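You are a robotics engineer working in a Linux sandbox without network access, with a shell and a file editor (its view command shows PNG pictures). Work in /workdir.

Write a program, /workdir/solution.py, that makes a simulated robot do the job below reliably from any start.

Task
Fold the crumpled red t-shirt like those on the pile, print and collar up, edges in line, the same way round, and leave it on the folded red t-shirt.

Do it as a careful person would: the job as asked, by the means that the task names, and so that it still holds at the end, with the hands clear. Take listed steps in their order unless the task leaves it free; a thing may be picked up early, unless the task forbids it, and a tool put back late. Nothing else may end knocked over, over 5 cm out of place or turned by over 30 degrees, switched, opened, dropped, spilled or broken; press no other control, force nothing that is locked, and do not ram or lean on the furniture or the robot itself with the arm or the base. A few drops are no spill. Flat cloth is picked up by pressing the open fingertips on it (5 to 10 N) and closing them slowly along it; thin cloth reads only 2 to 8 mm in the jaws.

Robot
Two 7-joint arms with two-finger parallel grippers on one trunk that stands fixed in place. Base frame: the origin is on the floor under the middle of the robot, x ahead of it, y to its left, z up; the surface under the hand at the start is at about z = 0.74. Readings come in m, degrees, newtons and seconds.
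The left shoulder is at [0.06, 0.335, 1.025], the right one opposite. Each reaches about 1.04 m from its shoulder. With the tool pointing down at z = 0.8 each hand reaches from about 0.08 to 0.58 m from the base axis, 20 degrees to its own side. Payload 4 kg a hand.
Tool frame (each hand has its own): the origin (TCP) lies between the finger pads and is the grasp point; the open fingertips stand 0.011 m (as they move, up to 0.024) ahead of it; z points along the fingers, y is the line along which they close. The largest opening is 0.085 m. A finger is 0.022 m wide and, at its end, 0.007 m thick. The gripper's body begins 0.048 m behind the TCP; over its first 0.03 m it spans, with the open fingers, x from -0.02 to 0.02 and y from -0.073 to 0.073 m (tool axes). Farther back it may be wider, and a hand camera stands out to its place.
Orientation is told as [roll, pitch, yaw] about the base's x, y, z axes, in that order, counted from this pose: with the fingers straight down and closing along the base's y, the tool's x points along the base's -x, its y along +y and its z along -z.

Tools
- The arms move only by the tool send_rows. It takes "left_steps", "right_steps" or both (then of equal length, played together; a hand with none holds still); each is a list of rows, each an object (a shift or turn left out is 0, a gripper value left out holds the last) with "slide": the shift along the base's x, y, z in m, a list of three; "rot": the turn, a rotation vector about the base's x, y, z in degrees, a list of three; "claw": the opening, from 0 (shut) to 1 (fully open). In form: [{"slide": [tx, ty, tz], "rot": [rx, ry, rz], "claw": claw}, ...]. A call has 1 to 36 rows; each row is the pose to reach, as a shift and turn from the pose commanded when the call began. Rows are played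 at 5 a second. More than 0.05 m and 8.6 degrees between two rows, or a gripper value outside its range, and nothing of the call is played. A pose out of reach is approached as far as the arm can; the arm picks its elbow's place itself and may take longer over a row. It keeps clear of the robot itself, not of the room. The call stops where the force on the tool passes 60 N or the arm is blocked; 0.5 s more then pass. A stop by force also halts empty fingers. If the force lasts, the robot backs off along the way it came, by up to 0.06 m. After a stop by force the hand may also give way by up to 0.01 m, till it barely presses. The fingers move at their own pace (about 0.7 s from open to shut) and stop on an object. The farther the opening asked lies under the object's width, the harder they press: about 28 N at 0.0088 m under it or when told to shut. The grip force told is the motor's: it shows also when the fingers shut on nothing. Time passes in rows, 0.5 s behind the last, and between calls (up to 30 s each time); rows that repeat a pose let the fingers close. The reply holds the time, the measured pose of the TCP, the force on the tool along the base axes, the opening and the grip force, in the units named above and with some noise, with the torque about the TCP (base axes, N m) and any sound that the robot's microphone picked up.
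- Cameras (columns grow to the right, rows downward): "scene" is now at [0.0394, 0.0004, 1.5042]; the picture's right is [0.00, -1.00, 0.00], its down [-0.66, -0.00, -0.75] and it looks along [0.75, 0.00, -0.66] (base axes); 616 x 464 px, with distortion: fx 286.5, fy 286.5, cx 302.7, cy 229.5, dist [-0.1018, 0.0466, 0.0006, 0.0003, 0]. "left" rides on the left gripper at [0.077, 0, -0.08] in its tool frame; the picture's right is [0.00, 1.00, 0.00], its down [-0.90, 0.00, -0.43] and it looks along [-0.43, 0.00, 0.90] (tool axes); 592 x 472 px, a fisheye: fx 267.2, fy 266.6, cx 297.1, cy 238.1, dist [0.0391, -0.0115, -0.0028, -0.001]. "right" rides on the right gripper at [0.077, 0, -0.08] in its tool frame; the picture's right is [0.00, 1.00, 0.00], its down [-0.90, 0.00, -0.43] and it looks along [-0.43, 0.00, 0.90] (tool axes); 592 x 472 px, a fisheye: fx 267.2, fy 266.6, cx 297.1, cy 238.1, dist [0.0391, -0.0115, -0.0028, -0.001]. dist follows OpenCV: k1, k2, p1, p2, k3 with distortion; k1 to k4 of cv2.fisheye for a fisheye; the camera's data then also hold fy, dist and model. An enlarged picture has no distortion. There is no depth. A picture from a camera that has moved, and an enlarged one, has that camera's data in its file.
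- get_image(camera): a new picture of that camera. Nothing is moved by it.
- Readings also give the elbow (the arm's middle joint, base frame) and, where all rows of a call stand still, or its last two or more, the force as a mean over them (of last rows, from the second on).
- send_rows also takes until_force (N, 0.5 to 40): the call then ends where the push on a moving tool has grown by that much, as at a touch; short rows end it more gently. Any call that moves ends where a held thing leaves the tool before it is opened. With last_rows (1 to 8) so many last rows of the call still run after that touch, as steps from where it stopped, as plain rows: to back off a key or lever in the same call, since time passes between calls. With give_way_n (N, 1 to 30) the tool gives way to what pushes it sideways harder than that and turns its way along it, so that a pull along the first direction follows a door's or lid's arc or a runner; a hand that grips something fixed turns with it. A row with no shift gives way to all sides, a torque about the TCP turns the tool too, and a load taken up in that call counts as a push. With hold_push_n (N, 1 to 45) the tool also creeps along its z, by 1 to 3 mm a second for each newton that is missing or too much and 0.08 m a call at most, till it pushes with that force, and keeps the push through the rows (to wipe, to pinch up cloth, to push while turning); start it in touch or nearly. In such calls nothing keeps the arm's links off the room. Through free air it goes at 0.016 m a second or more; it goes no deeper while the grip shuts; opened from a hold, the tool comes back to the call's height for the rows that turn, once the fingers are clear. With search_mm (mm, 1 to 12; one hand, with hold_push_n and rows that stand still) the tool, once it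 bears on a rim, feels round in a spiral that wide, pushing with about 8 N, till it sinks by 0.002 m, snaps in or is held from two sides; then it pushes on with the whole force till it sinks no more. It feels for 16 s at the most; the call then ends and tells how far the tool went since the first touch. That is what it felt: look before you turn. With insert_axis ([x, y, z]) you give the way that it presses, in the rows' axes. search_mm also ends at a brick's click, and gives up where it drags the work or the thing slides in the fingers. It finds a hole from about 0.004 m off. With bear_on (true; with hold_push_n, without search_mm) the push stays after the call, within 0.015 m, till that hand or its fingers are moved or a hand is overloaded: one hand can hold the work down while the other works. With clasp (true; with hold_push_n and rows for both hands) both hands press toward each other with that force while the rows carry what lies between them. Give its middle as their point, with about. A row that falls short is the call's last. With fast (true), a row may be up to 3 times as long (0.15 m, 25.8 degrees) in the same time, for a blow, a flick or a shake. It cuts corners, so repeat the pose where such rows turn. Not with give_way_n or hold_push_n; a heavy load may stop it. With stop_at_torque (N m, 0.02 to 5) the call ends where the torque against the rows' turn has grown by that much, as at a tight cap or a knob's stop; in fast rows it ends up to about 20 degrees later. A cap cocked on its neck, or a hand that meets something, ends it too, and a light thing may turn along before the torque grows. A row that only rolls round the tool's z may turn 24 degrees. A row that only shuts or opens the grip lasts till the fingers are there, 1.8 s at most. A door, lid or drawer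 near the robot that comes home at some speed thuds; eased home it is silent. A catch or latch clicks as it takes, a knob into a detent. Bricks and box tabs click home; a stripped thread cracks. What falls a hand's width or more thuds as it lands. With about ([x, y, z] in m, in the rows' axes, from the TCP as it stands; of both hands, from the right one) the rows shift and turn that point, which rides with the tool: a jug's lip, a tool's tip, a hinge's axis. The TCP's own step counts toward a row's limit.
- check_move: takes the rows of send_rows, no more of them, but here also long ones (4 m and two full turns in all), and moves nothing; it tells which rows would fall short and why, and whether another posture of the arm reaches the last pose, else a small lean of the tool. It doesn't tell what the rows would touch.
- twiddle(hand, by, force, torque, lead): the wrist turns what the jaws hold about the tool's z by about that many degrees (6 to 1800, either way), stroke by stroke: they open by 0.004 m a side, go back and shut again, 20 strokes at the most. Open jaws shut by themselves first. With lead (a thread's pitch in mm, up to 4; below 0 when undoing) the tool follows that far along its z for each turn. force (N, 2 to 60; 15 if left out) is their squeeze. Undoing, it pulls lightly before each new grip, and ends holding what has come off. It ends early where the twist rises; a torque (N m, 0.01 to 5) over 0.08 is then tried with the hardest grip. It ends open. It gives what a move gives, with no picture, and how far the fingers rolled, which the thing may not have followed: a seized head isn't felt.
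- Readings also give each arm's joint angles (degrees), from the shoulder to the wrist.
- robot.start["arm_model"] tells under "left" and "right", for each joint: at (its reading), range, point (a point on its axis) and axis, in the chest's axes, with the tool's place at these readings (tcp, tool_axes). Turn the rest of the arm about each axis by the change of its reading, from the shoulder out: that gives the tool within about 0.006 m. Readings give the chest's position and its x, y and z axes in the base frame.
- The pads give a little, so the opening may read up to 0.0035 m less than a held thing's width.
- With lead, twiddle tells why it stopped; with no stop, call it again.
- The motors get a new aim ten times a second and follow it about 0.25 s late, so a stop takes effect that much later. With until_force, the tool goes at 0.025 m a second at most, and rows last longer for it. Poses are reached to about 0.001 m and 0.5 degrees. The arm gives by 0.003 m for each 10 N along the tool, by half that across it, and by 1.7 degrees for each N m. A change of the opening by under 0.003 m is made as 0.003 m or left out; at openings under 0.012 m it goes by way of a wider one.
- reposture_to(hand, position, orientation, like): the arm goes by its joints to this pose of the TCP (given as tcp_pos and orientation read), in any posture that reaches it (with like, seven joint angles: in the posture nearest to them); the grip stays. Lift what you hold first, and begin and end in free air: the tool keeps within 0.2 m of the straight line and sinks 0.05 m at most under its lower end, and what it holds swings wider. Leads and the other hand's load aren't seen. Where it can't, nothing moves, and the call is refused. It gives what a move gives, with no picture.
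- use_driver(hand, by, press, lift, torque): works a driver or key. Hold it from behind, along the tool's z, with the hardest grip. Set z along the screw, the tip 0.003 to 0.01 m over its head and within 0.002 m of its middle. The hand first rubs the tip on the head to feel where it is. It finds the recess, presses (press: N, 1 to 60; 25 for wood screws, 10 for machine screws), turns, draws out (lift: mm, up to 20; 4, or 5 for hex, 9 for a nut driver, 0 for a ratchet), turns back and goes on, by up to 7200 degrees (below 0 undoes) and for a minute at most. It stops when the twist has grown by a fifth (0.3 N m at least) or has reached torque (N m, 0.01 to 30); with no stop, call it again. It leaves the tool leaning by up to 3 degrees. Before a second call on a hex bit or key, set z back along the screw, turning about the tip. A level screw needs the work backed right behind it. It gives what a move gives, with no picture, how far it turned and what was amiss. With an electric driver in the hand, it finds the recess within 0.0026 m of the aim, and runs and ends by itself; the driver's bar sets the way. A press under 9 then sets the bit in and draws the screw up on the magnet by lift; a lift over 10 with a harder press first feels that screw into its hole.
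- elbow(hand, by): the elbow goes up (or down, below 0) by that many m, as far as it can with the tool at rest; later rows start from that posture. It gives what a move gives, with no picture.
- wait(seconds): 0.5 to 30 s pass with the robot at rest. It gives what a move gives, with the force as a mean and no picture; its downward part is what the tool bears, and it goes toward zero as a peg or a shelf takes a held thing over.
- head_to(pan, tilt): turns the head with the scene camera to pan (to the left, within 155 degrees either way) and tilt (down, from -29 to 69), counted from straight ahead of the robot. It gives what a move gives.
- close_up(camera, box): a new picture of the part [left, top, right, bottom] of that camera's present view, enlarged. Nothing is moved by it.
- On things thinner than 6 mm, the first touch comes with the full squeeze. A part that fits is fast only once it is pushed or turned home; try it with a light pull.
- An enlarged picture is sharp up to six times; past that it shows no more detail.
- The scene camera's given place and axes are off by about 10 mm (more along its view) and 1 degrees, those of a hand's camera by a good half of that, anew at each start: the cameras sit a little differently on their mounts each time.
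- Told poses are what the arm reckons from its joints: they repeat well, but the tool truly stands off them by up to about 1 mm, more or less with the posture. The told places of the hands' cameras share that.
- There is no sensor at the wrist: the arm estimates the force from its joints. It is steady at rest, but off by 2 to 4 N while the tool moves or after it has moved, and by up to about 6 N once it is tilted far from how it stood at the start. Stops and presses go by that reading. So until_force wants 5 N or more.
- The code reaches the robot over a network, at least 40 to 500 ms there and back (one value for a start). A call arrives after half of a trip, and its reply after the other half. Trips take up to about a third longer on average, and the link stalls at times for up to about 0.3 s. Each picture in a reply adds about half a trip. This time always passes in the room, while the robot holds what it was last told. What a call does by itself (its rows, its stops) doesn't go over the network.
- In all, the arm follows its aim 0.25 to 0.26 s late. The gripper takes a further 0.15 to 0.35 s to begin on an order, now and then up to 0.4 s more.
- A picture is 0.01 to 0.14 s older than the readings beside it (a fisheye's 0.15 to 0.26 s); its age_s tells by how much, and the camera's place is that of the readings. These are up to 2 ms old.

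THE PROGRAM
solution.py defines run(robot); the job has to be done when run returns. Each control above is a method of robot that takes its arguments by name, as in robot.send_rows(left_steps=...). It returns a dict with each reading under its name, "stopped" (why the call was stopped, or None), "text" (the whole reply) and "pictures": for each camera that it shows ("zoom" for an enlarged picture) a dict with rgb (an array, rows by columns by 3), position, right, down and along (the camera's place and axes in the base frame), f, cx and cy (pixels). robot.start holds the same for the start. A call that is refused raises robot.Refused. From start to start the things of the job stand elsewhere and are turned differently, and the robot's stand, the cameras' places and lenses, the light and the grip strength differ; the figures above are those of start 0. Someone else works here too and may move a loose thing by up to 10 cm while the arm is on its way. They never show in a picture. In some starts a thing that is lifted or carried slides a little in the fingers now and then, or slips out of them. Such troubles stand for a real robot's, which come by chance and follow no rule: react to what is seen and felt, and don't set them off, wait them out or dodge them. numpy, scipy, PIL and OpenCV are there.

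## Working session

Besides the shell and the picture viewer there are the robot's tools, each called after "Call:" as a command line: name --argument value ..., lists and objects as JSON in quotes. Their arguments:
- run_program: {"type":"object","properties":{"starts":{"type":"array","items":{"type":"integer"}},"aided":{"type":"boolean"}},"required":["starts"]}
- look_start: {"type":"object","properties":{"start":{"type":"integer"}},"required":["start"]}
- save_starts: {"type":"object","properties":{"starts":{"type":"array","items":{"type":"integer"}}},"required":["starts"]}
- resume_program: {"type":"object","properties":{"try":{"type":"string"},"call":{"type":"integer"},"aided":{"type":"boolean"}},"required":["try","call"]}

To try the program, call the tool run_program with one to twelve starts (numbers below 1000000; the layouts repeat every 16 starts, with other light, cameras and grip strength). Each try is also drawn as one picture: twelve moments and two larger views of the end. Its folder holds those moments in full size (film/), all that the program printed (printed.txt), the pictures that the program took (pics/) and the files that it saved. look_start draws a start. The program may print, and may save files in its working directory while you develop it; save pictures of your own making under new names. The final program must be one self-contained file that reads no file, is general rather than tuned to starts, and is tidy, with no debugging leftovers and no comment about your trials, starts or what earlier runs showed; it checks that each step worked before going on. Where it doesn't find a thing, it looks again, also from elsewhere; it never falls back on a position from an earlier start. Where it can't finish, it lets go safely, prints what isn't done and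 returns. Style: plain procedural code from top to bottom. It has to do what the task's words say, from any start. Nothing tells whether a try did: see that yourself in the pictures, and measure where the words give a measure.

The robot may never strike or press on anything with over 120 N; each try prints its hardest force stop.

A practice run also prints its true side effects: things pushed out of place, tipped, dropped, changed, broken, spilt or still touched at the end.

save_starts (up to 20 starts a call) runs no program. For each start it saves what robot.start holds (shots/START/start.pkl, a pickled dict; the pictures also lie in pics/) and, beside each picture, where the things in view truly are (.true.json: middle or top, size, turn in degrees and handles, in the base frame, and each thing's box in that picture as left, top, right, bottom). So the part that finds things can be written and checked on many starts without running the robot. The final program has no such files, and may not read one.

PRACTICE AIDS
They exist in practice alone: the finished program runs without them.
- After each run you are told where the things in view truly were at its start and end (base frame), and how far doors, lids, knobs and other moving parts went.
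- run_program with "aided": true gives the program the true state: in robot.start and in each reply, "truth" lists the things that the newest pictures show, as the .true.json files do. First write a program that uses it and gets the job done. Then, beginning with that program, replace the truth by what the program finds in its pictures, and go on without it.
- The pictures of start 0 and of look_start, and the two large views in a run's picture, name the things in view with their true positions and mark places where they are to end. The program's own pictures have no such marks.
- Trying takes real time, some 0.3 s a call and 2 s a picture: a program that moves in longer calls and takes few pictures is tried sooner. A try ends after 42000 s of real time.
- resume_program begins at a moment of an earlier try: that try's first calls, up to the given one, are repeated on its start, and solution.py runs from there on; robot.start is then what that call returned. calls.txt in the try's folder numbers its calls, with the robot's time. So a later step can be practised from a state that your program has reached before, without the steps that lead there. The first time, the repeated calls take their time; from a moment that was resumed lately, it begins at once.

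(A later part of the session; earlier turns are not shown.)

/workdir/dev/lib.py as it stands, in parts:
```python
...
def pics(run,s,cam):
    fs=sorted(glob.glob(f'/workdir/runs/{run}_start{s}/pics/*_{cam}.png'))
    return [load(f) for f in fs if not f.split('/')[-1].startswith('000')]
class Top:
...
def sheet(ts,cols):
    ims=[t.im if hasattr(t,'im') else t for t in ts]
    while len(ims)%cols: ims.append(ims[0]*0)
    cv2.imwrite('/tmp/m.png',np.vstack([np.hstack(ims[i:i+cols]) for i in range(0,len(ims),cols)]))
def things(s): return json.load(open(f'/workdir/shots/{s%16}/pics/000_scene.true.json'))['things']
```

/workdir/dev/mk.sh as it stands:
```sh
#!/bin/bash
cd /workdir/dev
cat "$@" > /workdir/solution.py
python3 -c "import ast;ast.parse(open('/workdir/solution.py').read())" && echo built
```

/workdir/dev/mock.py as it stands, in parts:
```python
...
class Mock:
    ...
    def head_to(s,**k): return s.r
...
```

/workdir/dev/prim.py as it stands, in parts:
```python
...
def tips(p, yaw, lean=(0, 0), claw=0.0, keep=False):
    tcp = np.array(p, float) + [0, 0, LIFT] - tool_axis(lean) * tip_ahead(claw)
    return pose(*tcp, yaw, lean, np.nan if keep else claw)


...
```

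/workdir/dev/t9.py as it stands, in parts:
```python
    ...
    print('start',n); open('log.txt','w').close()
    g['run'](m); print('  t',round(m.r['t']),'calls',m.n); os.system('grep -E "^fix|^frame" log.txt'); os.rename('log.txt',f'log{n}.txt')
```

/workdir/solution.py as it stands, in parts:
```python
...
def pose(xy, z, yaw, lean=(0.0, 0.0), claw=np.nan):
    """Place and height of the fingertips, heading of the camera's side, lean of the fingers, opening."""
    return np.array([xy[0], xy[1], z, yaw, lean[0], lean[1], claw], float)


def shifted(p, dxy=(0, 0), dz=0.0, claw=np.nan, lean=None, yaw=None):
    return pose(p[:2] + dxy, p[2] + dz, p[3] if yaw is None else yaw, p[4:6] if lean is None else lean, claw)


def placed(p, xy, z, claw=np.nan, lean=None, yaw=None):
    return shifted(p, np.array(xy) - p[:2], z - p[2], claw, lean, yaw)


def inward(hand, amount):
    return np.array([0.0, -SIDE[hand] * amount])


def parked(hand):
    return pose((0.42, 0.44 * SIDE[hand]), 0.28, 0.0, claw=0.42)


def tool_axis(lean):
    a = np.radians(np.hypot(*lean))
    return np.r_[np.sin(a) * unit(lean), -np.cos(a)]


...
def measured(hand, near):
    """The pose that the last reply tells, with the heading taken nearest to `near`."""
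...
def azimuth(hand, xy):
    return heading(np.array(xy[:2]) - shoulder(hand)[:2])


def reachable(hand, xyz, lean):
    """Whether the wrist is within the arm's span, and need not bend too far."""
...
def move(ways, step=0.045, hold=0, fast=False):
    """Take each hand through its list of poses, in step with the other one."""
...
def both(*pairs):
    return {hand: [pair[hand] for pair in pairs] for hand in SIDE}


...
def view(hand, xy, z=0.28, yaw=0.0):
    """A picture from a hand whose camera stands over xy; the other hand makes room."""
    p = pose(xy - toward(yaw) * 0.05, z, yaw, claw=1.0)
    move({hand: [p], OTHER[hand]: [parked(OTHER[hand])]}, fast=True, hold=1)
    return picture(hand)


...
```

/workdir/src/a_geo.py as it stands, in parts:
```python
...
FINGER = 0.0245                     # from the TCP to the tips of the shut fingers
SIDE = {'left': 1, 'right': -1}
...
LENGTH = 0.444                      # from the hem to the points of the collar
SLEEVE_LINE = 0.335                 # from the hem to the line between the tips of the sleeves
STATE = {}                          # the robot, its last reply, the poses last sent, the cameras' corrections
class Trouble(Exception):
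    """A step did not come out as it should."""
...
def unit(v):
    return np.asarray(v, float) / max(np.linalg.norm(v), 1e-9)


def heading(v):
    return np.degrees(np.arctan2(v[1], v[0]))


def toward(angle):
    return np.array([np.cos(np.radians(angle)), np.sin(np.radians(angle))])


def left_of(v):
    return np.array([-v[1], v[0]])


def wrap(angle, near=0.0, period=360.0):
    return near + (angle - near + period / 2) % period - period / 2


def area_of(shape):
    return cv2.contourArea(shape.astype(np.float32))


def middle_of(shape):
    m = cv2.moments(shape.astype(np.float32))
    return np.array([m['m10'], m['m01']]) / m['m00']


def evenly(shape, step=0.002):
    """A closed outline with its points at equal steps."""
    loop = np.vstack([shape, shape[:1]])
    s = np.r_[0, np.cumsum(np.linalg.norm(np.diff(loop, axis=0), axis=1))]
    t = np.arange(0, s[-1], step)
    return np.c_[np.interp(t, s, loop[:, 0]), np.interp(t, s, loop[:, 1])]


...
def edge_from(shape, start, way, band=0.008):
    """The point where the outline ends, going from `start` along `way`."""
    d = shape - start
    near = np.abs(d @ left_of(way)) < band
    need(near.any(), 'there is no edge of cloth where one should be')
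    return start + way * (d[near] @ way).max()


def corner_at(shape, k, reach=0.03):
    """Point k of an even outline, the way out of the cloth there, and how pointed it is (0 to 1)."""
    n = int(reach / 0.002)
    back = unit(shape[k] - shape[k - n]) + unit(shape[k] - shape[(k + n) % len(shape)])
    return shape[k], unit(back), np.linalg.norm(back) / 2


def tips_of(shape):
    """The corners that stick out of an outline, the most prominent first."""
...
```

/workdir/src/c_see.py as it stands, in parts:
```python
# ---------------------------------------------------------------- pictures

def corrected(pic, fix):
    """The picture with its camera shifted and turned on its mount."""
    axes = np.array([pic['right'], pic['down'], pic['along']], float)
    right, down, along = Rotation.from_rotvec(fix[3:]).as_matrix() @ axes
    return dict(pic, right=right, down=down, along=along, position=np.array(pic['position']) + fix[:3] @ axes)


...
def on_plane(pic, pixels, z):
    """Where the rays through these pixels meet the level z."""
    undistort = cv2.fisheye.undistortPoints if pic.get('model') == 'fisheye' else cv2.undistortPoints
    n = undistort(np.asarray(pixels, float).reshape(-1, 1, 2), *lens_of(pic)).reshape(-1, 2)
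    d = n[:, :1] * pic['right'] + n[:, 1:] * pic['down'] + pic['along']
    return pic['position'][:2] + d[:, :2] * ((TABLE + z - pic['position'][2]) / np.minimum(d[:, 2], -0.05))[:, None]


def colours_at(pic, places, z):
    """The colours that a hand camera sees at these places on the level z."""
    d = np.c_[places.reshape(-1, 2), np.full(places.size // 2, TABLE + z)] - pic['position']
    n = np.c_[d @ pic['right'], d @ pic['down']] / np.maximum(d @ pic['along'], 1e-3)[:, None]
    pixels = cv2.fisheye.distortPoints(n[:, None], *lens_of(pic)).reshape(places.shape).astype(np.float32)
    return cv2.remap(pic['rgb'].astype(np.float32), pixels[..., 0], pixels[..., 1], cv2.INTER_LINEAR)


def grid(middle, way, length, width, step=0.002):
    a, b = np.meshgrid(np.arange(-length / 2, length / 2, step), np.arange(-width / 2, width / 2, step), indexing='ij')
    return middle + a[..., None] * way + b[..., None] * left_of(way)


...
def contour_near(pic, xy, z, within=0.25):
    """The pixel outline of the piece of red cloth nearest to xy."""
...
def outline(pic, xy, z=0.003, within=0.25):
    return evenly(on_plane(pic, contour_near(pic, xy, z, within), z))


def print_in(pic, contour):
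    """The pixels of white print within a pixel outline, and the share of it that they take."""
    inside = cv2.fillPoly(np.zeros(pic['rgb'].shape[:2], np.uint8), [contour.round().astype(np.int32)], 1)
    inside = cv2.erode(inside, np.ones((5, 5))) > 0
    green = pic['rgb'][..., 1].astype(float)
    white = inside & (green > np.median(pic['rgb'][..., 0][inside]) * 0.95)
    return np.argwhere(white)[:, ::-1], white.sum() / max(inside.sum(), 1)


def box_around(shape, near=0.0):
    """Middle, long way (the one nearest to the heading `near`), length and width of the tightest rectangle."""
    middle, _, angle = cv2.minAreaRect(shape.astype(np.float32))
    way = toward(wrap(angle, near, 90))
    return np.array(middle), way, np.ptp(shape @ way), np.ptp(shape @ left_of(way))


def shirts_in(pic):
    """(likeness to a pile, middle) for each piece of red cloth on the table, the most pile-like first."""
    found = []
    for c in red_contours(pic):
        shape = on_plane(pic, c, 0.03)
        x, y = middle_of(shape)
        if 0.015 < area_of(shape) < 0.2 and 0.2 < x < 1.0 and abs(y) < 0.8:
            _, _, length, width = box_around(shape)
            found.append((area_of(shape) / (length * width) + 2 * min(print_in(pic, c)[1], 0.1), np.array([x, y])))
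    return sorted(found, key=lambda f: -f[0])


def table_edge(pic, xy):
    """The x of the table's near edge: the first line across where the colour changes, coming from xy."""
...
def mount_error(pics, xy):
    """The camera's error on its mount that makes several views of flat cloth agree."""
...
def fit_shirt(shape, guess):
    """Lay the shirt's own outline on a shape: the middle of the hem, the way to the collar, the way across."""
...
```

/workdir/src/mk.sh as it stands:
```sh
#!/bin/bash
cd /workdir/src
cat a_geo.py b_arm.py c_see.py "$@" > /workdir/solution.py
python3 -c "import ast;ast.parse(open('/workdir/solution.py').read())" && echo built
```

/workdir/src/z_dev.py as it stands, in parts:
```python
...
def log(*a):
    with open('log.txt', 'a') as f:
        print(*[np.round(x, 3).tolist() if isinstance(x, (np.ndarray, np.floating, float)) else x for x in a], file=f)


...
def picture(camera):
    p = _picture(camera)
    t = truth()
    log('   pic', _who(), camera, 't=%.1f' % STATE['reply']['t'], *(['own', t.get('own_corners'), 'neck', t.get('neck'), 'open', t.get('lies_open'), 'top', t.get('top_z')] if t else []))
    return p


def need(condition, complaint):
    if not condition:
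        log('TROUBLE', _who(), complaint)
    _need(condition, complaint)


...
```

View /tmp/m.png

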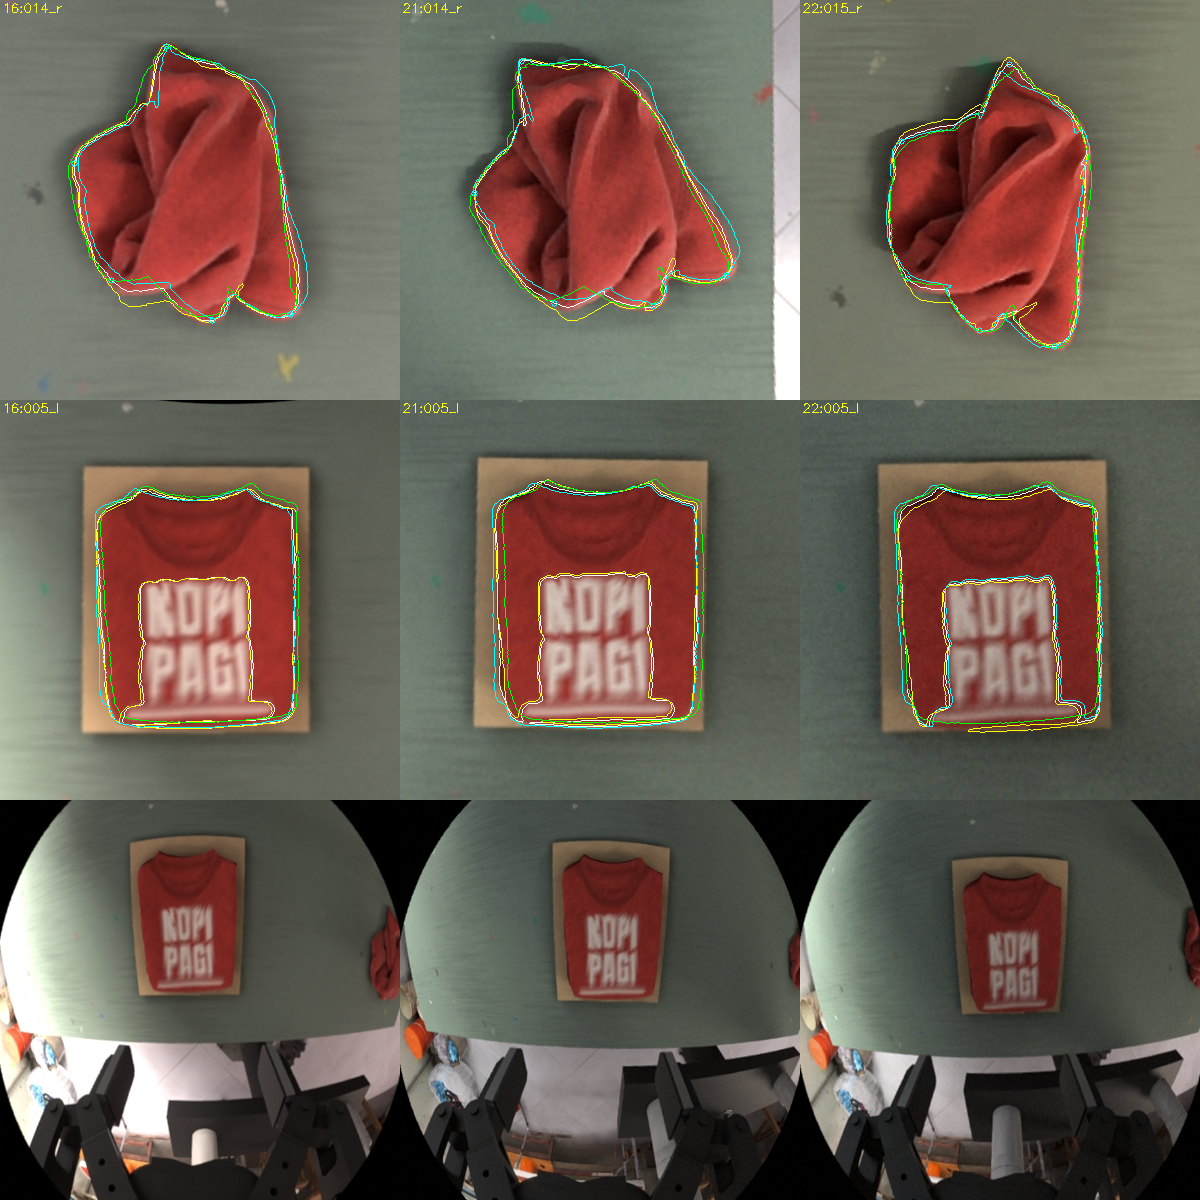

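```bash
cat > /tmp/t4.py <<'EOF'
exec(open('/workdir/dev/lib.py').read())
def feats(sh):
    m=middle_of(sh); M=np.zeros((400,400),np.uint8); cv2.fillPoly(M,[((sh-m)/0.001+200).round().astype(np.int32)],1)
    D=cv2.distanceTransform(M,cv2.DIST_L2,5)
    out=[]
    for tip,d in tips_of(sh)[:2]:
        w=unit(tip-m); P=(np.argwhere(M>0)[:,::-1]-200)*0.001; dd=D[M>0]*0.001
        near=np.linalg.norm(P-(tip-m),axis=1)<0.09
        r=np.linalg.norm(P,axis=1)
        k=np.linalg.norm(sh-tip,axis=1).argmin()
        out.append((int(heading(w)),[round(float(v),3) for v in (np.linalg.norm(tip-m),r[near&(dd>0.012)].max(),r[near&(dd>0.02)].max(),(near&(r>0.11)).sum()*1e-3,corner_at(sh,k,0.012)[2],corner_at(sh,k,0.03)[2],corner_at(sh,k,0.07)[2])]))
    return sorted(out,key=lambda o:abs(wrap(o[0]+140)))
for s in (16,21,22):
    T=things(s); c=np.array(T[1]['centre'][:2])
    for p in pics('016',s,'right'): print(s,feats(outline(p,c,0.004)))
EOF
python3 /tmp/t4.py; cd /workdir/dev; python3 - <<'EOF'
exec(open('/workdir/dev/lib.py').read())
ims=[]
for s in (16,21,22):
    R=pics('016',s,'right'); T=things(s)
    for p in (R[0],R[3]):
        ims.append(Top(p,T[1]['centre'][:2],0.3,450,0.004,1.4))
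sheet(ims[::2]+ims[1::2],3)
EOF
```

```text
16 [(-140, [0.138, 0.126, 0.118, 1.266, 0.339, 0.623, 0.772]), (9, [0.137, 0.121, 0.109, 1.145, 0.609, 0.726, 0.694])]
16 [(-136, [0.138, 0.125, 0.116, 1.153, 0.41, 0.609, 0.845]), (8, [0.14, 0.124, 0.112, 1.283, 0.633, 0.749, 0.731])]
16 [(-140, [0.137, 0.125, 0.117, 1.364, 0.271, 0.525, 0.755]), (12, [0.136, 0.116, 0.105, 1.01, 0.832, 0.798, 0.733])]
16 [(-138, [0.141, 0.128, 0.115, 1.243, 0.456, 0.705, 0.839]), (6, [0.132, 0.118, 0.108, 1.057, 0.539, 0.569, 0.655])]
21 [(-122, [0.138, 0.126, 0.117, 1.271, 0.296, 0.609, 0.77]), (29, [0.138, 0.122, 0.109, 1.165, 0.646, 0.757, 0.72])]
21 [(-117, [0.139, 0.126, 0.116, 1.202, 0.434, 0.627, 0.853]), (27, [0.141, 0.125, 0.111, 1.316, 0.639, 0.748, 0.723])]
21 [(-121, [0.138, 0.126, 0.117, 1.481, 0.257, 0.504, 0.73]), (31, [0.138, 0.117, 0.106, 1.089, 0.753, 0.79, 0.778])]
21 [(-119, [0.141, 0.129, 0.118, 1.286, 0.489, 0.681, 0.836]), (26, [0.13, 0.117, 0.107, 1.073, 0.383, 0.522, 0.643])]
22 [(-156, [0.133, 0.121, 0.112, 0.896, 0.352, 0.602, 0.782]), (-5, [0.132, 0.116, 0.101, 0.669, 0.653, 0.764, 0.705])]
22 [(-151, [0.135, 0.123, 0.114, 1.003, 0.399, 0.594, 0.87]), (-6, [0.137, 0.121, 0.104, 0.906, 0.659, 0.779, 0.734])]
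22 [(-156, [0.132, 0.12, 0.112, 0.977, 0.301, 0.533, 0.741]), (-1, [0.127, 0.11, 0.098, 0.517, 0.644, 0.74, 0.673])]
22 [(-154, [0.134, 0.122, 0.11, 0.793, 0.426, 0.688, 0.845]), (-7, [0.13, 0.114, 0.103, 0.628, 0.606, 0.681, 0.674])]
```

View /tmp/m.png

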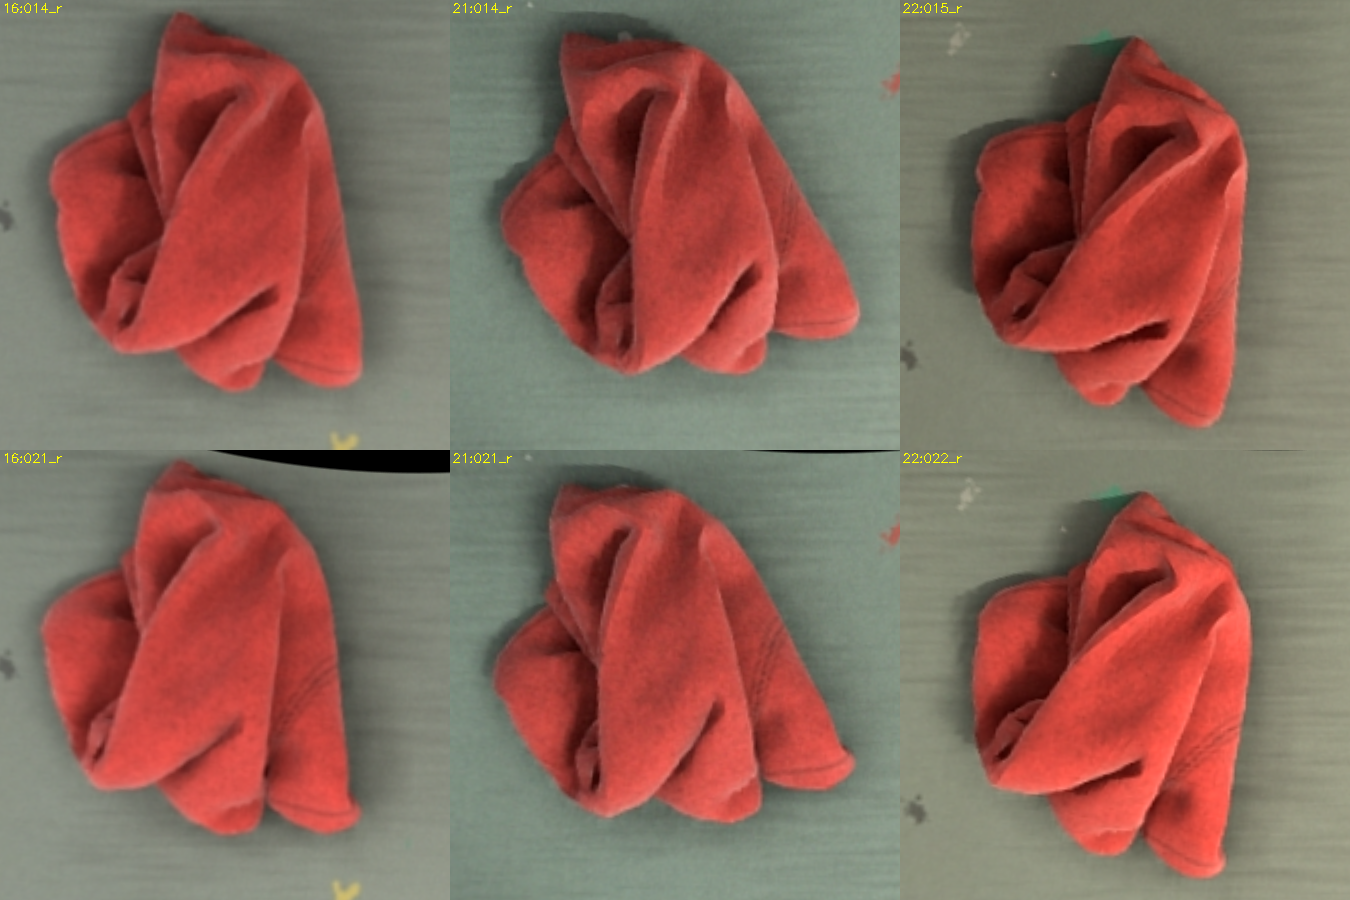

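```bash
cd /workdir/src && python3 - <<'EOF'
s=open('a_geo.py').read()
a=s.index('def corner_at')
s=s[:a]+'''def way_out(shape, k, reach=0.03):
    """The way out of the cloth at point k of an even outline."""
    n = int(reach / 0.002)
    return unit(unit(shape[k] - shape[k - n]) + unit(shape[k] - shape[(k + n) % len(shape)]))


def farthest(shape, way):
    return shape[(shape @ way).argmax()]


def lobes_of(shape):
    """Tip and way out of each lobe of an outline; those that stick out far and are broad come first."""
    middle = middle_of(shape)
    r = np.linalg.norm(shape - middle, axis=1)
    mask = cv2.fillPoly(np.zeros((800, 800), np.uint8), [((shape - middle) * 1000 + 400).round().astype(np.int32)], 1)
    core = np.argwhere(cv2.distanceTransform(mask, cv2.DIST_L2, 5) > 20)[:, ::-1] / 1000 - 0.4

    def bulk(k):
        near = np.linalg.norm(core + middle - shape[k], axis=1) < 0.06
        return np.linalg.norm(core[near], axis=1).max(initial=r[k] - 0.06)
    peaks = [k for k in range(len(r)) if r[k] == np.roll(r, 20 - k)[:41].max()]
    return [(shape[k], way_out(shape, k)) for k in sorted(peaks, key=lambda k: -bulk(k))]


'''
open('a_geo.py','w').write(s)
s=open('c_see.py').read()
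s=s.replace('''    inside = cv2.fillPoly(np.zeros(pic['rgb'].shape[:2], np.uint8), [contour.round().astype(np.int32)], 1)
''','''    inside = cv2.fillPoly(np.zeros(pic['rgb'].shape[:2], np.uint8), [contour.round().astype(np.int32)], 1)
''')
s=s.replace('''def box_around''','''def hull_of(contour):
    return evenly(cv2.convexHull(contour.astype(np.float32))[:, 0].astype(float), 1.0)


def box_around''')
s=s.replace('''        shape = on_plane(pic, c, 0.03)
        x, y = middle_of(shape)
        if 0.015 < area_of(shape) < 0.2 and 0.2 < x < 1.0 and abs(y) < 0.8:
            _, _, length, width = box_around(shape)
            found.append((area_of(shape) / (length * width) + 2 * min(print_in(pic, c)[1], 0.1), np.array([x, y])))
''','''        shape = on_plane(pic, hull_of(c), 0.03)
        x, y = middle_of(shape)
        if 0.015 < area_of(shape) < 0.25 and 0.2 < x < 1.0 and abs(y) < 0.8:
            _, _, length, width = box_around(shape)
            printed = min(print_in(pic, hull_of(c))[1], 0.1)
            found.append((area_of(shape) / (length * width) + 2 * printed - max(0, length * width - 0.06) * 3, np.array([x, y])))
''')
s+='''def height_of(pics, middle):
    """The level at which two views of a printed top agree."""
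    def likeness(z):
        a, b = (colours_at(p, grid(middle, toward(0), 0.16, 0.14), z)[..., 1].ravel() for p in pics)
        return np.corrcoef(a, b)[0, 1]
    return max(np.arange(0.01, 0.16, 0.001), key=likeness)


'''
open('c_see.py','w').write(s)
EOF
cat > d_grip.py <<'EOF'
# ---------------------------------------------------------------- pinching cloth

def grip(hand, xy, closing, lean=0.0, slack=0, camera=None, z=0.001):
    """A pinch pose with both fingertips level, closing within `slack` of the heading `closing`.

    `lean` keeps the wrist over on the hand's own side; `camera` is the side wanted for the camera."""
    best = None
    for turn in range(-slack, slack + 1, 5):
        across = toward(closing + turn + 90)
        for a in range(-64, 65, 2):
            cost = (turn / 30) ** 2 + (a / 45) ** 2 + (max(0, lean + SIDE[hand] * across[1] * a) / 6) ** 2
            if (best is None or cost < best[0]) and all(reachable(hand, np.r_[xy, z + up], across * a) for up in (0, 0.05)):
                best = cost, closing + turn + 90, across * a
    need(best is not None, 'the cloth is out of reach')
    yaw = wrap(best[1], azimuth(hand, xy) if camera is None else camera, 180)
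    if toward(yaw) @ best[2] < -25:
        yaw += 180
    return pose(xy, z + 0.011 * np.sin(np.radians(np.hypot(*best[2]))), wrap(yaw, azimuth(hand, xy)), best[2])


def jaw_line(p, way):
    """The line along which the fingers close, pointing to the side of `way`."""
    return toward(wrap(p[3] + 90, heading(way), 180))


def opened(p, claw, dz=0.0):
    """The pose at this opening; open fingers are shorter, so the hand goes in a little."""
    q = shifted(p, dz=dz, claw=claw)
    q[:3] += tool_axis(p[4:6]) * (FINGER - np.interp(claw, [0, 0.3, 0.6, 1.0], [FINGER, 0.024, 0.0205, 0.011]))
    return q


def holds(hand):
    return STATE['reply'][hand + '_gripper_width'] > 0.0008


def pinch(grips, claw, outs=None):
    """Set the open fingertips on the cloth and close them along it.

    With `outs`, the inner finger stands still while the outer one sweeps the edge up to it."""
    def stage(hand, share, dz):
        aside = jaw_line(grips[hand], outs[hand]) * claw * share * 0.0425 if outs else (0, 0)
        return opened(shifted(grips[hand], aside), claw * share, dz)
    ways = {hand: [shifted(stage(hand, 1, 0.13), inward(hand, -0.04 * (len(grips) - 1)), claw=claw), stage(hand, 1, 0.06)] for hand in grips}
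    for hand in SIDE:
        if hand not in grips and np.linalg.norm((STATE[hand] - parked(hand))[:3]) > 0.05:
            move({hand: [parked(hand)]}, fast=True)
    need(move(ways, fast=True), 'the hand did not get over the cloth')
    steps = ((1, 0.03), (1, 0.01), (1, 0.002), (0.85, -0.001), (0.55, 0), (0.25, -0.0005), (0, -0.001), (0, 0), (0, 0.001), (0, 0.002))
    need(move({hand: [stage(hand, *s) for s in steps] for hand in grips}), 'the hand did not get down on the cloth')
    need(all(holds(hand) for hand in grips), 'the fingers missed the cloth')


def letting_go(p, sweep, claw=0.35):
    """Poses that open the jaws, comb the cloth flat along `sweep` and rise."""
    steps = ((0.02, 0), (0.06, 0), (0.12, 0), (0.3, 0), (0.6, 0), (1.0, 0.002), (1.15, 0.02), (1.15, 0.055), (1.15, 0.09))
    return [shifted(p, np.array(sweep) * share, dz + 0.0003 * i, claw) for i, (share, dz) in enumerate(steps)]


def carry_out(ways, sweeps, claw=0.35, step=0.045):
    """Take held cloth through the poses, and let it go at the last one."""
    need(move({hand: w + letting_go(w[-1], sweeps[hand], claw) for hand, w in ways.items()}, step), 'the cloth did not go the whole way')


def arc(p, to, height, z, lean, yaw, n):
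    """Poses from p over to `to` on half an ellipse."""
    return [placed(p, p[:2] + (to - p[:2]) * (1 - np.cos(np.pi * f)) / 2, p[2] + (z - p[2]) * f + height * np.sin(np.pi * f),
                   lean=p[4:6] + (lean - p[4:6]) * f, yaw=p[3] + (yaw - p[3]) * f) for f in np.linspace(0, 1, n + 1)[1:]]


EOF
cat > e_job.py <<'EOF'
# ---------------------------------------------------------------- finding things

V = dict(lift=0.48, span=0.46, rev=0.11, fwd=0.11, pull=0.035, hemlift=0.05, tipbite=0.013, hemhalf=0.09, slhalf=0.082, cuffbite=0.02, cuffz=0.012, front=0.197)


def find_shirts():
    """Rough places of the pile and of the loose shirt, from the head's camera."""
    move({hand: [parked(hand)] for hand in SIDE}, fast=True)
    for pan, tilt in ((0, 48), (30, 48), (-30, 48), (0, 32), (0, 62)):
        STATE['robot'].head_to(pan=pan, tilt=tilt)
        found = shirts_in(picture('scene'))
        if len(found) > 1 and found[0][0] > 0.95:
            return found[0][1], found[1][1]
    raise Trouble('the pile and the loose shirt are not both to be seen')


def measure_pile(near):
    """Middle, way to the collar and height of the pile."""
    pics = [view('left', near + (0.02, dy)) for dy in (-0.1, 0.06)]
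    middle = box_around(on_plane(pics[1], hull_of(contour_near(pics[1], near, 0.05)), 0.05))[0]
    height = height_of(pics, middle)
    pic = view('left', middle + (0.01, 0))
    hull = hull_of(contour_near(pic, middle, height))
    middle, way, length, width = box_around(on_plane(pic, hull, height - 0.006))
    way = way if length > width else left_of(way)
    print_at = on_plane(pic, print_in(pic, hull)[0], height).mean(0)
    note('pile', middle, heading(way), length, width, height, (middle - print_at) @ way)
    return middle, way * np.sign((middle - print_at) @ way), height


def calibrate(hand, xy):
    """Find how a hand's camera sits on its mount, from three views of the flat shirt."""
    STATE['fix'].pop(hand, None)
    views = (((0, 0.02 * SIDE[hand]), -80 * SIDE[hand]), ((0.08, -0.08 * SIDE[hand]), 0), ((0.08, 0.08 * SIDE[hand]), 0))
    pics = [view(hand, xy + d, yaw=yaw) for d, yaw in views]
    STATE['fix'][hand] = mount_error(pics, xy)
    note('fix', hand, STATE['fix'][hand] * 1000)
    return corrected(pics[-1], STATE['fix'][hand])


# ---------------------------------------------------------------- from the heap to lying flat

def tip_grip(hand, tip, out):
    return grip(hand, tip - out * V['tipbite'], heading(out) + 90, slack=20)


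def draw_out(tip, out, end):
    """Lift the shirt by one tip and trail it to the left, so that its far end comes to lie on the right."""
    g = tip_grip('right', tip, out)
    pinch({'right': g}, 0.5)
    way = toward(100)
    yaw = wrap(g[3] + wrap(heading(way) - heading(out)), 20)
    need(move({'right': [shifted(g, dz=0.18), pose(end - way * 0.38, V['lift'], (g[3] + 2 * yaw) / 3)]}, hold=1), 'the shirt slipped')
    carry_out({'right': [pose(end - way * 0.38, 0.39, yaw), pose(end - way * 0.17, 0.13, yaw), pose(end, 0.008, yaw)]}, {'right': way * 0.015})


def side_by_side(x, y, z, span, yaws, lean=0.0):
    return {hand: pose((x, y + SIDE[hand] * span / 2), z, yaws[hand], inward(hand, lean)) for hand in SIDE}


def spread(tips, collar):
    """Hang the shirt between the tips of its sleeves and lay it down with the collar at `collar`, toward the robot."""
    pinch({hand: tip_grip(hand, *tips[hand]) for hand in SIDE}, 0.45)
    yaws = {hand: wrap(90, STATE[hand][3], 180) for hand in SIDE}

    def at(dx, z, lean=0.0):
        return side_by_side(collar[0] + dx, collar[1], z, V['span'], yaws, lean)
    need(move(both({hand: shifted(STATE[hand], dz=0.15) for hand in SIDE}, at(0.3, 0.39, 20)), hold=2), 'the shirt slipped')
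    picture('scene')
    lay = [at(0.36, 0.37, 20), at(0.31, 0.29, 20), at(0.1, V['rev'] + 0.03, 10), at(0.0, V['rev'] + 0.005), at(0.0, V['rev']), at(V['fwd'] * 0.55, V['rev'] * 0.45), at(V['fwd'], 0.008)]
    carry_out(both(*lay), {hand: inward(hand, -0.025) for hand in SIDE})


def pull_hem(shape, x, y):
    """Take the hem by its corners and draw it away from the robot, to x."""
    body = shape[shape[:, 0] > shape[:, 0].max() - 0.13]
    corners = {hand: farthest(body, (1, SIDE[hand])) for hand in SIDE}
    across = unit(corners['left'] - corners['right'])
    grips = {hand: grip(hand, c - SIDE[hand] * across * 0.022 + left_of(across) * 0.018, heading(across), slack=20, camera=0) for hand, c in corners.items()}
    note('hem', corners['left'], corners['right'])
    pinch(grips, 0.36, {hand: SIDE[hand] * across for hand in SIDE})
    yaws = dict.fromkeys(SIDE, 0.0)
    begin = (grips['left'][0] + grips['right'][0]) / 2
    x = max(x, begin + 0.03)
    way = [side_by_side(begin + (x - begin) * f, y, z, 0.268, yaws) for f, z in ((0.2, V['hemlift']), (0.7, V['hemlift']), (1, 0.004))]
    carry_out(both(*way), {hand: inward(hand, -0.02) for hand in SIDE})


def survey_flat(pic, xy):
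    """The outline, where the shirt's own outline fits it, and how far its collar and its sleeves reach."""
    contour = contour_near(pic, xy, 0.003)
    shape = evenly(on_plane(pic, contour, 0.003))
    hem, up, across = fit_shirt(shape, 180)
    reach = np.ptp(shape @ up), ((shape - hem) @ across).max(), -((shape - hem) @ across).min()
    note('flat', hem, heading(up), np.array(reach), 'area', area_of(shape), 'print', print_in(pic, contour)[1])
    return shape, (hem, up, across), reach


# ---------------------------------------------------------------- folding

def flip(hand, edge, out, to, across, bite, z, comb):
    """Pinch an edge and lay it over toward the middle of the shirt."""
    g = grip(hand, edge - out * bite, heading(out), slack=15, camera=0)
    out = jaw_line(g, out)
    pinch({hand: g}, (bite + 0.008) / 0.085, {hand: out})
    after = out - 2 * across * (out @ across)
    way = arc(g, to, 0.3 * np.linalg.norm(to - g[:2]) + 0.01, z, np.zeros(2), g[3] + wrap(heading(-after) - heading(out)), 6)
    carry_out({hand: way}, {hand: after * comb}, 0.3)


def fold_sides(shape, hem, up, across):
    """Fold in the corners of the hem, then the sleeves."""
    middle = hem + up * 0.2
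    cuffs = {}
    for hand, s in SIDE.items():
        out = unit(s * across * 0.89 - up * 0.46)
        cuffs[hand] = edge_from(shape, hem + up * 0.3 + s * across * 0.215, out, 0.012), out
    for hand in ('right', 'left'):
        side = SIDE[hand] * across
        edge = edge_from(shape, hem + up * 0.025, side)
        held = edge - side * 0.018
        flip(hand, edge, side, held - side * (2 * ((held - hem) @ side - V['hemhalf']) + 0.005), across, 0.018, 0.008, 0.025)
        shape = outline(view('right', middle + (0.07, 0)), middle)
    for hand in ('right', 'left'):
        side = SIDE[hand] * across
        cuff, out = cuffs[hand]
        held = cuff - out * V['cuffbite']
        edge = edge_from(shape, cuff - up * 0.015, out, 0.012)
        flip(hand, edge, out, held - side * 2 * ((held - hem) @ side - V['slhalf']), across, V['cuffbite'], V['cuffz'], 0.035)
        shape = outline(view('right', middle + (0.07, 0)), middle, 0.006)
    return shape


def fold_hem(shape):
    """Lay the hem over to the collar."""
    middle, up, length, _ = box_around(shape, 180)
    across = -left_of(up)
    note('strip', middle, heading(up), length, np.array([[(edge_from(shape, middle + up * a, s * across) - middle) @ across for s in (1, -1)] for a in (-0.19, -0.1, 0, 0.08, 0.15)]))
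    line = length / 2 - V['front']
    grips, ways = {}, {}
    for hand, s in SIDE.items():
        side = edge_from(shape, middle - up * (length / 2 - 0.025), s * across)
        g = grips[hand] = grip(hand, edge_from(shape, side - s * across * 0.022, -up) + up * 0.02, heading(up), lean=22, slack=60, camera=90)
        to = middle + up * (2 * line - (g[:2] - middle) @ up - 0.015) + s * across * 0.066
        ways[hand] = arc(g, to, 0.11, 0.026, inward(hand, 28), wrap(heading(across), g[3], 180), 10)
    pinch(grips, 0.36, dict.fromkeys(SIDE, -up))
    carry_out(ways, dict.fromkeys(SIDE, up * 0.02))
    return middle + up * (line + 0.1)


def deliver(shape, pile, way, height):
    """Lift the packet by its fold and trail it onto the pile, which turns it print up."""
    middle, up, length, width = box_around(shape, 180)
    note('packet', middle, heading(up), length, width)
    across = -left_of(up)
    leans = {'left': 12, 'right': 28}
    grips = {hand: grip(hand, middle - up * (length / 2 - 0.012) + s * across * 0.064, heading(up), leans[hand], 30, 90) for hand, s in SIDE.items()}
    pinch(grips, 0.55)

    def over(ahead, z):
        return {hand: placed(g, pile + way * (ahead - 0.078) + SIDE[hand] * left_of(way) * 0.064, height + z, yaw=g[3] + wrap(heading(way) - heading(-up)))
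                for hand, g in grips.items()}
    lift = [{hand: shifted(g, up * a, z) for hand, g in grips.items()} for a, z in ((0.01, 0.04), (0.07, 0.14), (0.16, 0.22), (0.17, height + 0.24))]
    need(move(both(*lift, over(0.21, 0.24)), hold=2), 'the shirt slipped')
    carry_out(both(over(0.21, 0.19), over(0.1, 0.11), over(0.02, 0.035), over(0, 0.014)), dict.fromkeys(SIDE, -way * 0.03), 0.4, 0.03)


def note(*a):
    pass


def run(robot):
    STATE.update(robot=robot, reply=robot.start, fix={})
    for hand, s in SIDE.items():
        STATE[hand] = measured(hand, azimuth(hand, robot.start[hand + '_tcp_pos']) - s * robot.start[hand + '_joint angles'][6])
    try:
        pile, shirt = find_shirts()
        pic = view('right', shirt + (0.02, 0))
        shape = outline(pic, shirt, 0.01)
        edge = table_edge(pic, shirt + (0.03, 0.15))
        collar = np.array([max(edge + 0.04, 0.27), min(pile[1] - 0.40, max(0, shirt[1] + 0.2))])
        note('edge', edge, 'collar', collar)
        end = np.array([max(0.45, edge + 0.14), collar[1] + 0.19])
        draw_out(*lobes_of(shape)[0], end)
        shirt = end + (0.04, -0.22)
        shape = outline(view('right', shirt + (0.02, -0.03)), shirt, 0.008)
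        a = farthest(shape, toward(100))
        k = np.linalg.norm(shape - a, axis=1).argmax()
        b = shape[k]
        note('tips', a, b, np.linalg.norm(a - b))
        spread({'left': (a, unit(a - b)), 'right': (b, unit(unit(b - a) + way_out(shape, k)))}, collar)
        shirt = collar + (0.2, 0)
        shape = outline(view('right', shirt + (0.05, 0)), shirt, 0.005)
        pull_hem(shape, collar[0] + V['fwd'] + SLEEVE_LINE - 0.018 + V['pull'], collar[1])
        for again in range(3):
            shirt = np.array([STATE['right'][0] - 0.2, collar[1]])
            shape, frame, reach = survey_flat(view('right', shirt + (0.07, 0)), shirt)
            if reach[0] > 0.42 or again == 2:
                break
            pull_hem(shape, shape[:, 0].max() + 2 * (LENGTH - reach[0]), collar[1])
        need(reach[0] > 0.42 and min(reach[1:]) > 0.19, 'the shirt does not lie flat')
        shirt = middle_of(shape)
        calibrate('left', shirt)
        shape, frame, reach = survey_flat(calibrate('right', shirt), shirt)
        shirt = fold_hem(fold_sides(shape, *frame))
        pile, way, height = measure_pile(pile)
        deliver(outline(view('right', shirt + (0.05, 0)), shirt, 0.012), pile, way, height)
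        pic = view('left', pile + (0.01, 0))
        b = box_around(on_plane(pic, hull_of(contour_near(pic, pile, height)), height + 0.01), heading(way))
        note('final', b[0] - pile, heading(b[1]) - heading(way), b[2], b[3])
        move({'left': [pose((0.45, 0.7), 0.3, 30)]}, fast=True)
        picture('scene')
    except Trouble as trouble:
        print('not done:', trouble)
EOF
cat >> z_dev.py <<'EOF'


def note(*a):
    log('NOTE', *a)
EOF
cat > /workdir/dev/t10.py <<'EOF'
from mock import *
os.makedirs('/tmp/mk',exist_ok=True); os.chdir('/tmp/mk')
RED=(150,55,55)
class M2(Mock):
    def get_image(s,camera):
        keep=s.r; r=Mock.get_image(s,camera); s.r=keep
        return {'pictures':r['pictures']}
for n in [int(a) for a in sys.argv[1:]] or (1,3,4,5,8,0,9,12,13):
    g=runpy.run_path('/workdir/solution.py'); G=g['run'].__globals__
    m=M2(n); T=m.start['truth']; px,py,_=T[0]['top']; c=np.array(T[1]['centre'][:2]); tw=G['toward']; f=tw(T[0]['yaw']+90); l=G['left_of'](f)
    def rect(c,f,a,b): l=G['left_of'](f); return np.array([c+f*a*i/2+l*b*j/2 for i,j in((1,1),(1,-1),(-1,-1),(-1,1))])
    P=np.array([px,py]); e=px-0.25
    base=[(np.array([[e-0.18,-0.6],[e,-0.6],[e,0.9],[e-0.18,0.9]]),0,(200,200,210)),(rect(P,f,0.22,0.18),0.054,RED),(rect(P-f*0.03,f,0.1,0.09),0.054,(220,220,220))]
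    d=G['unit'](np.array(T[1]['own_corners'][3][:2])-c)
    def put(p,z=0.005): m.polys=base+[(np.array(p),z,RED)]
    put([c+tw(G['heading'](d)+a)*r for a,r in ((-10,.135),(10,.135),(50,.09),(120,.1),(180,.11),(240,.1),(300,.09))])
    def after(name,fn):
        o=G[name]
        def w(*a,**k):
            m.tag=name; r=o(*a,**k); fn(*a); m.tag='after '+name; return r
        G[name]=w
    after('draw_out',lambda t,o,e: put([e+[0,.01],e+[.08,-.15],e+[.12,-.36],e+[.08,-.43],e+[-.04,-.3],e+[-.03,-.1]]))
    after('spread',lambda t,c: put(c+np.array([[0,0.05],[.11,.24],[.15,.15],[.29,.15],[.3,-.15],[.15,-.15],[.11,-.24],[0,-.05]])))
    mem={}
    def flat(sh,x,y): mem['h']=np.array([x+0.018,y]); put(mem['h']+G['SHIRT']*[-1,1],0.003)
    after('pull_hem',flat)
    o=G['fold_sides']
    def fs(*a):
        m.tag='sides'; o(*a); return G['evenly'](rect(mem['h']-[0.22,0],tw(0),0.435,0.175))
    G['fold_sides']=fs
    after('fold_hem',lambda sh: put(rect(mem['h']-[0.335,0],tw(0),0.2,0.18),0.012))
    after('deliver',lambda *a: put(rect(P,f,0.22,0.18),0.065))
    print('start',n); open('log.txt','w').close()
    g['run'](m); print('  t',round(m.r['t']),'calls',m.n); os.rename('log.txt',f'log{n}.txt')
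EOF
./mk.sh d_grip.py e_job.py z_dev.py; cd ../dev; time python3 t10.py 1; grep -v "pic\|\[view" /tmp/mk/log1.txt | cut -c1-200
```

```text
built
start 1
  t 143 calls 53
[find_shirts] t=2.6 real=0  | l 0.420 0.440 0.280 -0 0 0 Fz=0.0 w=0.0357 | r 0.420 -0.440 0.280 0 0 0 Fz=0.0 w=0.0357
NOTE edge 0.269 collar [0.309, -0.056]
[pinch<draw_out<w] t=6.0 real=0  | r 0.530 -0.421 0.058 -95 0 0 Fz=0.0 w=0.0425
[pinch<draw_out<w] t=8.8 real=0  | r 0.530 -0.421 0.003 -95 0 0 Fz=0.0 w=0.0040
[draw_out<w] t=14.0 real=0  | r 0.516 -0.241 0.480 35 12 2 Fz=0.0 w=0.0040
[carry_out<draw_out<w] t=21.0 real=0  | r 0.447 0.151 0.100 100 0 0 Fz=0.0 w=0.0297
NOTE tips [0.454, 0.147] [0.531, -0.291] 0.445
[pinch<spread<w] t=24.8 real=0  | l 0.456 0.134 0.059 -80 0 0 Fz=0.0 w=0.0383 | r 0.529 -0.278 0.059 -81 0 0 Fz=0.0 w=0.0383
[pinch<spread<w] t=27.6 real=0  | l 0.456 0.134 0.003 -80 0 0 Fz=0.0 w=0.0040 | r 0.529 -0.278 0.003 -81 0 0 Fz=0.0 w=0.0040
[spread<w] t=31.0 real=0  | l 0.609 0.174 0.390 -90 1 -20 Fz=0.0 w=0.0040 | r 0.609 -0.286 0.390 -90 3 20 Fz=0.0 w=0.0040
[carry_out<spread<w] t=37.4 real=0  | l 0.419 0.202 0.100 -90 0 0 Fz=0.0 w=0.0297 | r 0.419 -0.315 0.100 -90 0 0 Fz=0.0 w=0.0297
NOTE hem [0.6, 0.1] [0.609, -0.203]
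[pinch<pull_hem<w] t=41.2 real=0  | l 0.583 0.093 0.060 2 0 0 Fz=0.0 w=0.0306 | r 0.591 -0.197 0.060 2 0 0 Fz=0.0 w=0.0306
[pinch<pull_hem<w] t=44.0 real=0  | l 0.583 0.077 0.003 2 0 0 Fz=0.0 w=0.0040 | r 0.590 -0.182 0.003 2 0 0 Fz=0.0 w=0.0040
[carry_out<pull_hem<w] t=48.0 real=1  | l 0.771 0.101 0.096 -0 9 -3 Fz=0.0 w=0.0297 | r 0.771 -0.213 0.096 0 6 1 Fz=0.0 w=0.0297
NOTE flat [0.789, -0.053] 179.528 [0.45, 0.242, 0.241] area 0.147 print 0.0
NOTE fix left [4.032, -3.01, 4.893, 6.059, -5.023, 6.864]
NOTE fix right [4.213, -2.681, 4.909, 5.108, -4.387, 6.212]
NOTE flat [0.789, -0.057] 179.955 [0.443, 0.239, 0.239] area 0.143 print 0.0
[pinch<flip<fold_sides<fs] t=62.0 real=1  | r 0.764 -0.205 0.061 -0 4 -0 Fz=0.0 w=0.0260
[pinch<flip<fold_sides<fs] t=64.8 real=1  | r 0.764 -0.192 0.004 -0 4 -0 Fz=0.0 w=0.0040
[carry_out<flip<fold_sides<fs] t=68.6 real=1  | r 0.764 -0.067 0.100 -0 10 4 Fz=0.0 w=0.0255
[pinch<flip<fold_sides<fs] t=71.8 real=1  | r 0.420 -0.440 0.280 -0 0 0 Fz=0.0 w=0.0357
[pinch<flip<fold_sides<fs] t=73.8 real=1  | l 0.764 0.092 0.062 -0 10 -0 Fz=0.0 w=0.0260
[pinch<flip<fold_sides<fs] t=76.6 real=1  | l 0.764 0.079 0.005 -0 10 -0 Fz=0.0 w=0.0040
[carry_out<flip<fold_sides<fs] t=80.4 real=1  | l 0.764 -0.046 0.100 -0 17 -9 Fz=0.0 w=0.0255
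[pinch<flip<fold_sides<fs] t=84.2 real=1  | r 0.501 -0.265 0.060 27 0 0 Fz=0.0 w=0.0280
[pinch<flip<fold_sides<fs] t=87.0 real=1  | r 0.494 -0.253 0.003 27 0 0 Fz=0.0 w=0.0040
[carry_out<flip<fold_sides<fs] t=92.0 real=1  | r 0.501 0.018 0.104 -27 0 0 Fz=0.0 w=0.0255
[pinch<flip<fold_sides<fs] t=95.0 real=2  | r 0.420 -0.440 0.280 -0 0 0 Fz=0.0 w=0.0357
[pinch<flip<fold_sides<fs] t=96.8 real=2  | l 0.501 0.152 0.060 -27 0 0 Fz=0.0 w=0.0280
[pinch<flip<fold_sides<fs] t=99.6 real=2  | l 0.494 0.139 0.003 -27 0 0 Fz=0.0 w=0.0040
[carry_out<flip<fold_sides<fs] t=104.6 real=2  | l 0.501 -0.131 0.104 27 0 0 Fz=0.0 w=0.0255
NOTE strip [0.569, -0.056] 180.0 0.435 [[0.087, -0.088], [0.087, -0.088], [0.087, -0.088], [0.087, -0.088], [0.087, -0.088]]
[pinch<fold_hem<w] t=109.0 real=2  | l 0.782 0.011 0.065 -80 8 -29 Fz=0.0 w=0.0306 | r 0.782 -0.123 0.064 85 5 25 Fz=0.0 w=0.0306
[pinch<fold_hem<w] t=111.8 real=2  | l 0.766 0.009 0.008 -80 5 -28 Fz=0.0 w=0.0040 | r 0.766 -0.122 0.007 85 2 24 Fz=0.0 w=0.0040
[carry_out<fold_hem<w] t=117.6 real=2  | l 0.322 0.010 0.118 -90 -0 -28 Fz=0.0 w=0.0297 | r 0.322 -0.122 0.118 90 -1 27 Fz=0.0 w=0.0297
NOTE pile [0.515, 0.32] -0.021 0.225 0.184 0.054 0.027
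NOTE packet [0.454, -0.056] 179.958 0.201 0.181
[pinch<deliver<w] t=126.0 real=2  | l 0.543 0.007 0.060 90 -0 -12 Fz=0.0 w=0.0468 | r 0.543 -0.119 0.063 90 0 28 Fz=0.0 w=0.0468
[pinch<deliver<w] t=128.8 real=2  | l 0.543 0.007 0.005 90 -0 -12 Fz=0.0 w=0.0040 | r 0.543 -0.121 0.008 90 0 28 Fz=0.0 w=0.0040
[deliver<w] t=134.0 real=2  | l 0.647 0.384 0.294 90 -0 -12 Fz=0.0 w=0.0040 | r 0.647 0.256 0.294 90 11 39 Fz=0.0 w=0.0040
[carry_out<deliver<w] t=139.4 real=2  | l 0.403 0.384 0.160 90 -0 -12 Fz=0.0 w=0.0340 | r 0.403 0.256 0.160 90 0 28 Fz=0.0 w=0.0340
NOTE final [0.001, -0.0] 0.02 0.222 0.181
[] t=143.4 real=2  | l 0.450 0.700 0.300 30 0 -0 Fz=0.0 w=0.0850
real	0m2.725s
user	0m2.775s
sys	0m0.099s
```

```bash
cd /workdir/dev; python3 t10.py 3 4 5 8 0 9 12 13 2>&1 | cut -c1-170; grep -h "TROUBLE\|Error" /tmp/mk/log*.txt; grep "hem\|deliver" /tmp/mk/log0.txt | grep -v pic | cut -c1-170
```

```text
start 3
  t 140 calls 53
start 4
  t 142 calls 53
start 5
  t 141 calls 53
start 8
  t 143 calls 53
start 0
  t 142 calls 53
start 9
   call 42 fold_hem CLOSE row 9 0.024 cam-cam
  t 140 calls 53
start 12
  t 140 calls 53
start 13
  t 141 calls 53
NOTE hem [0.75, 0.152] [0.759, -0.149]
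[pinch<pull_hem<w] t=38.0 real=0  | l 0.733 0.145 0.060 2 2 0 Fz=0.0 w=0.0306 | r 0.741 -0.143 0.061 2 4 0 Fz=0.0 w=0.0306
[pinch<pull_hem<w] t=40.8 real=0  | l 0.733 0.130 0.003 2 2 0 Fz=0.0 w=0.0040 | r 0.741 -0.128 0.004 2 4 0 Fz=0.0 w=0.0040
[carry_out<pull_hem<w] t=44.8 real=1  | l 0.921 0.154 0.096 0 32 -7 Fz=0.0 w=0.0297 | r 0.921 -0.160 0.096 0 32 7 Fz=0.0 w=0.0297
[pinch<fold_hem<w] t=107.2 real=2  | l 0.929 0.071 0.068 -50 33 -37 Fz=0.0 w=0.0306 | r 0.929 -0.078 0.068 50 33 37 Fz=0.0 w=0.0306
[pinch<fold_hem<w] t=110.0 real=2  | l 0.917 0.062 0.011 -50 31 -37 Fz=0.0 w=0.0040 | r 0.917 -0.069 0.011 50 31 37 Fz=0.0 w=0.0040
[carry_out<fold_hem<w] t=115.8 real=2  | l 0.473 0.063 0.118 -90 -0 -28 Fz=0.0 w=0.0297 | r 0.473 -0.069 0.118 90 -0 28 Fz=0.0 w=0.0297
[pinch<deliver<w] t=124.4 real=2  | l 0.693 0.060 0.060 90 0 -12 Fz=0.0 w=0.0468 | r 0.693 -0.066 0.063 90 -0 28 Fz=0.0 w=0.0468
[pinch<deliver<w] t=127.2 real=2  | l 0.693 0.061 0.005 90 0 -12 Fz=0.0 w=0.0040 | r 0.693 -0.067 0.008 90 -0 28 Fz=0.0 w=0.0040
[deliver<w] t=132.4 real=2  | l 0.797 0.434 0.294 90 23 -9 Fz=0.0 w=0.0040 | r 0.797 0.306 0.294 90 35 58 Fz=0.0 w=0.0040
[carry_out<deliver<w] t=137.8 real=2  | l 0.553 0.434 0.160 90 0 -12 Fz=0.0 w=0.0340 | r 0.553 0.306 0.160 90 1 30 Fz=0.0 w=0.0340
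```

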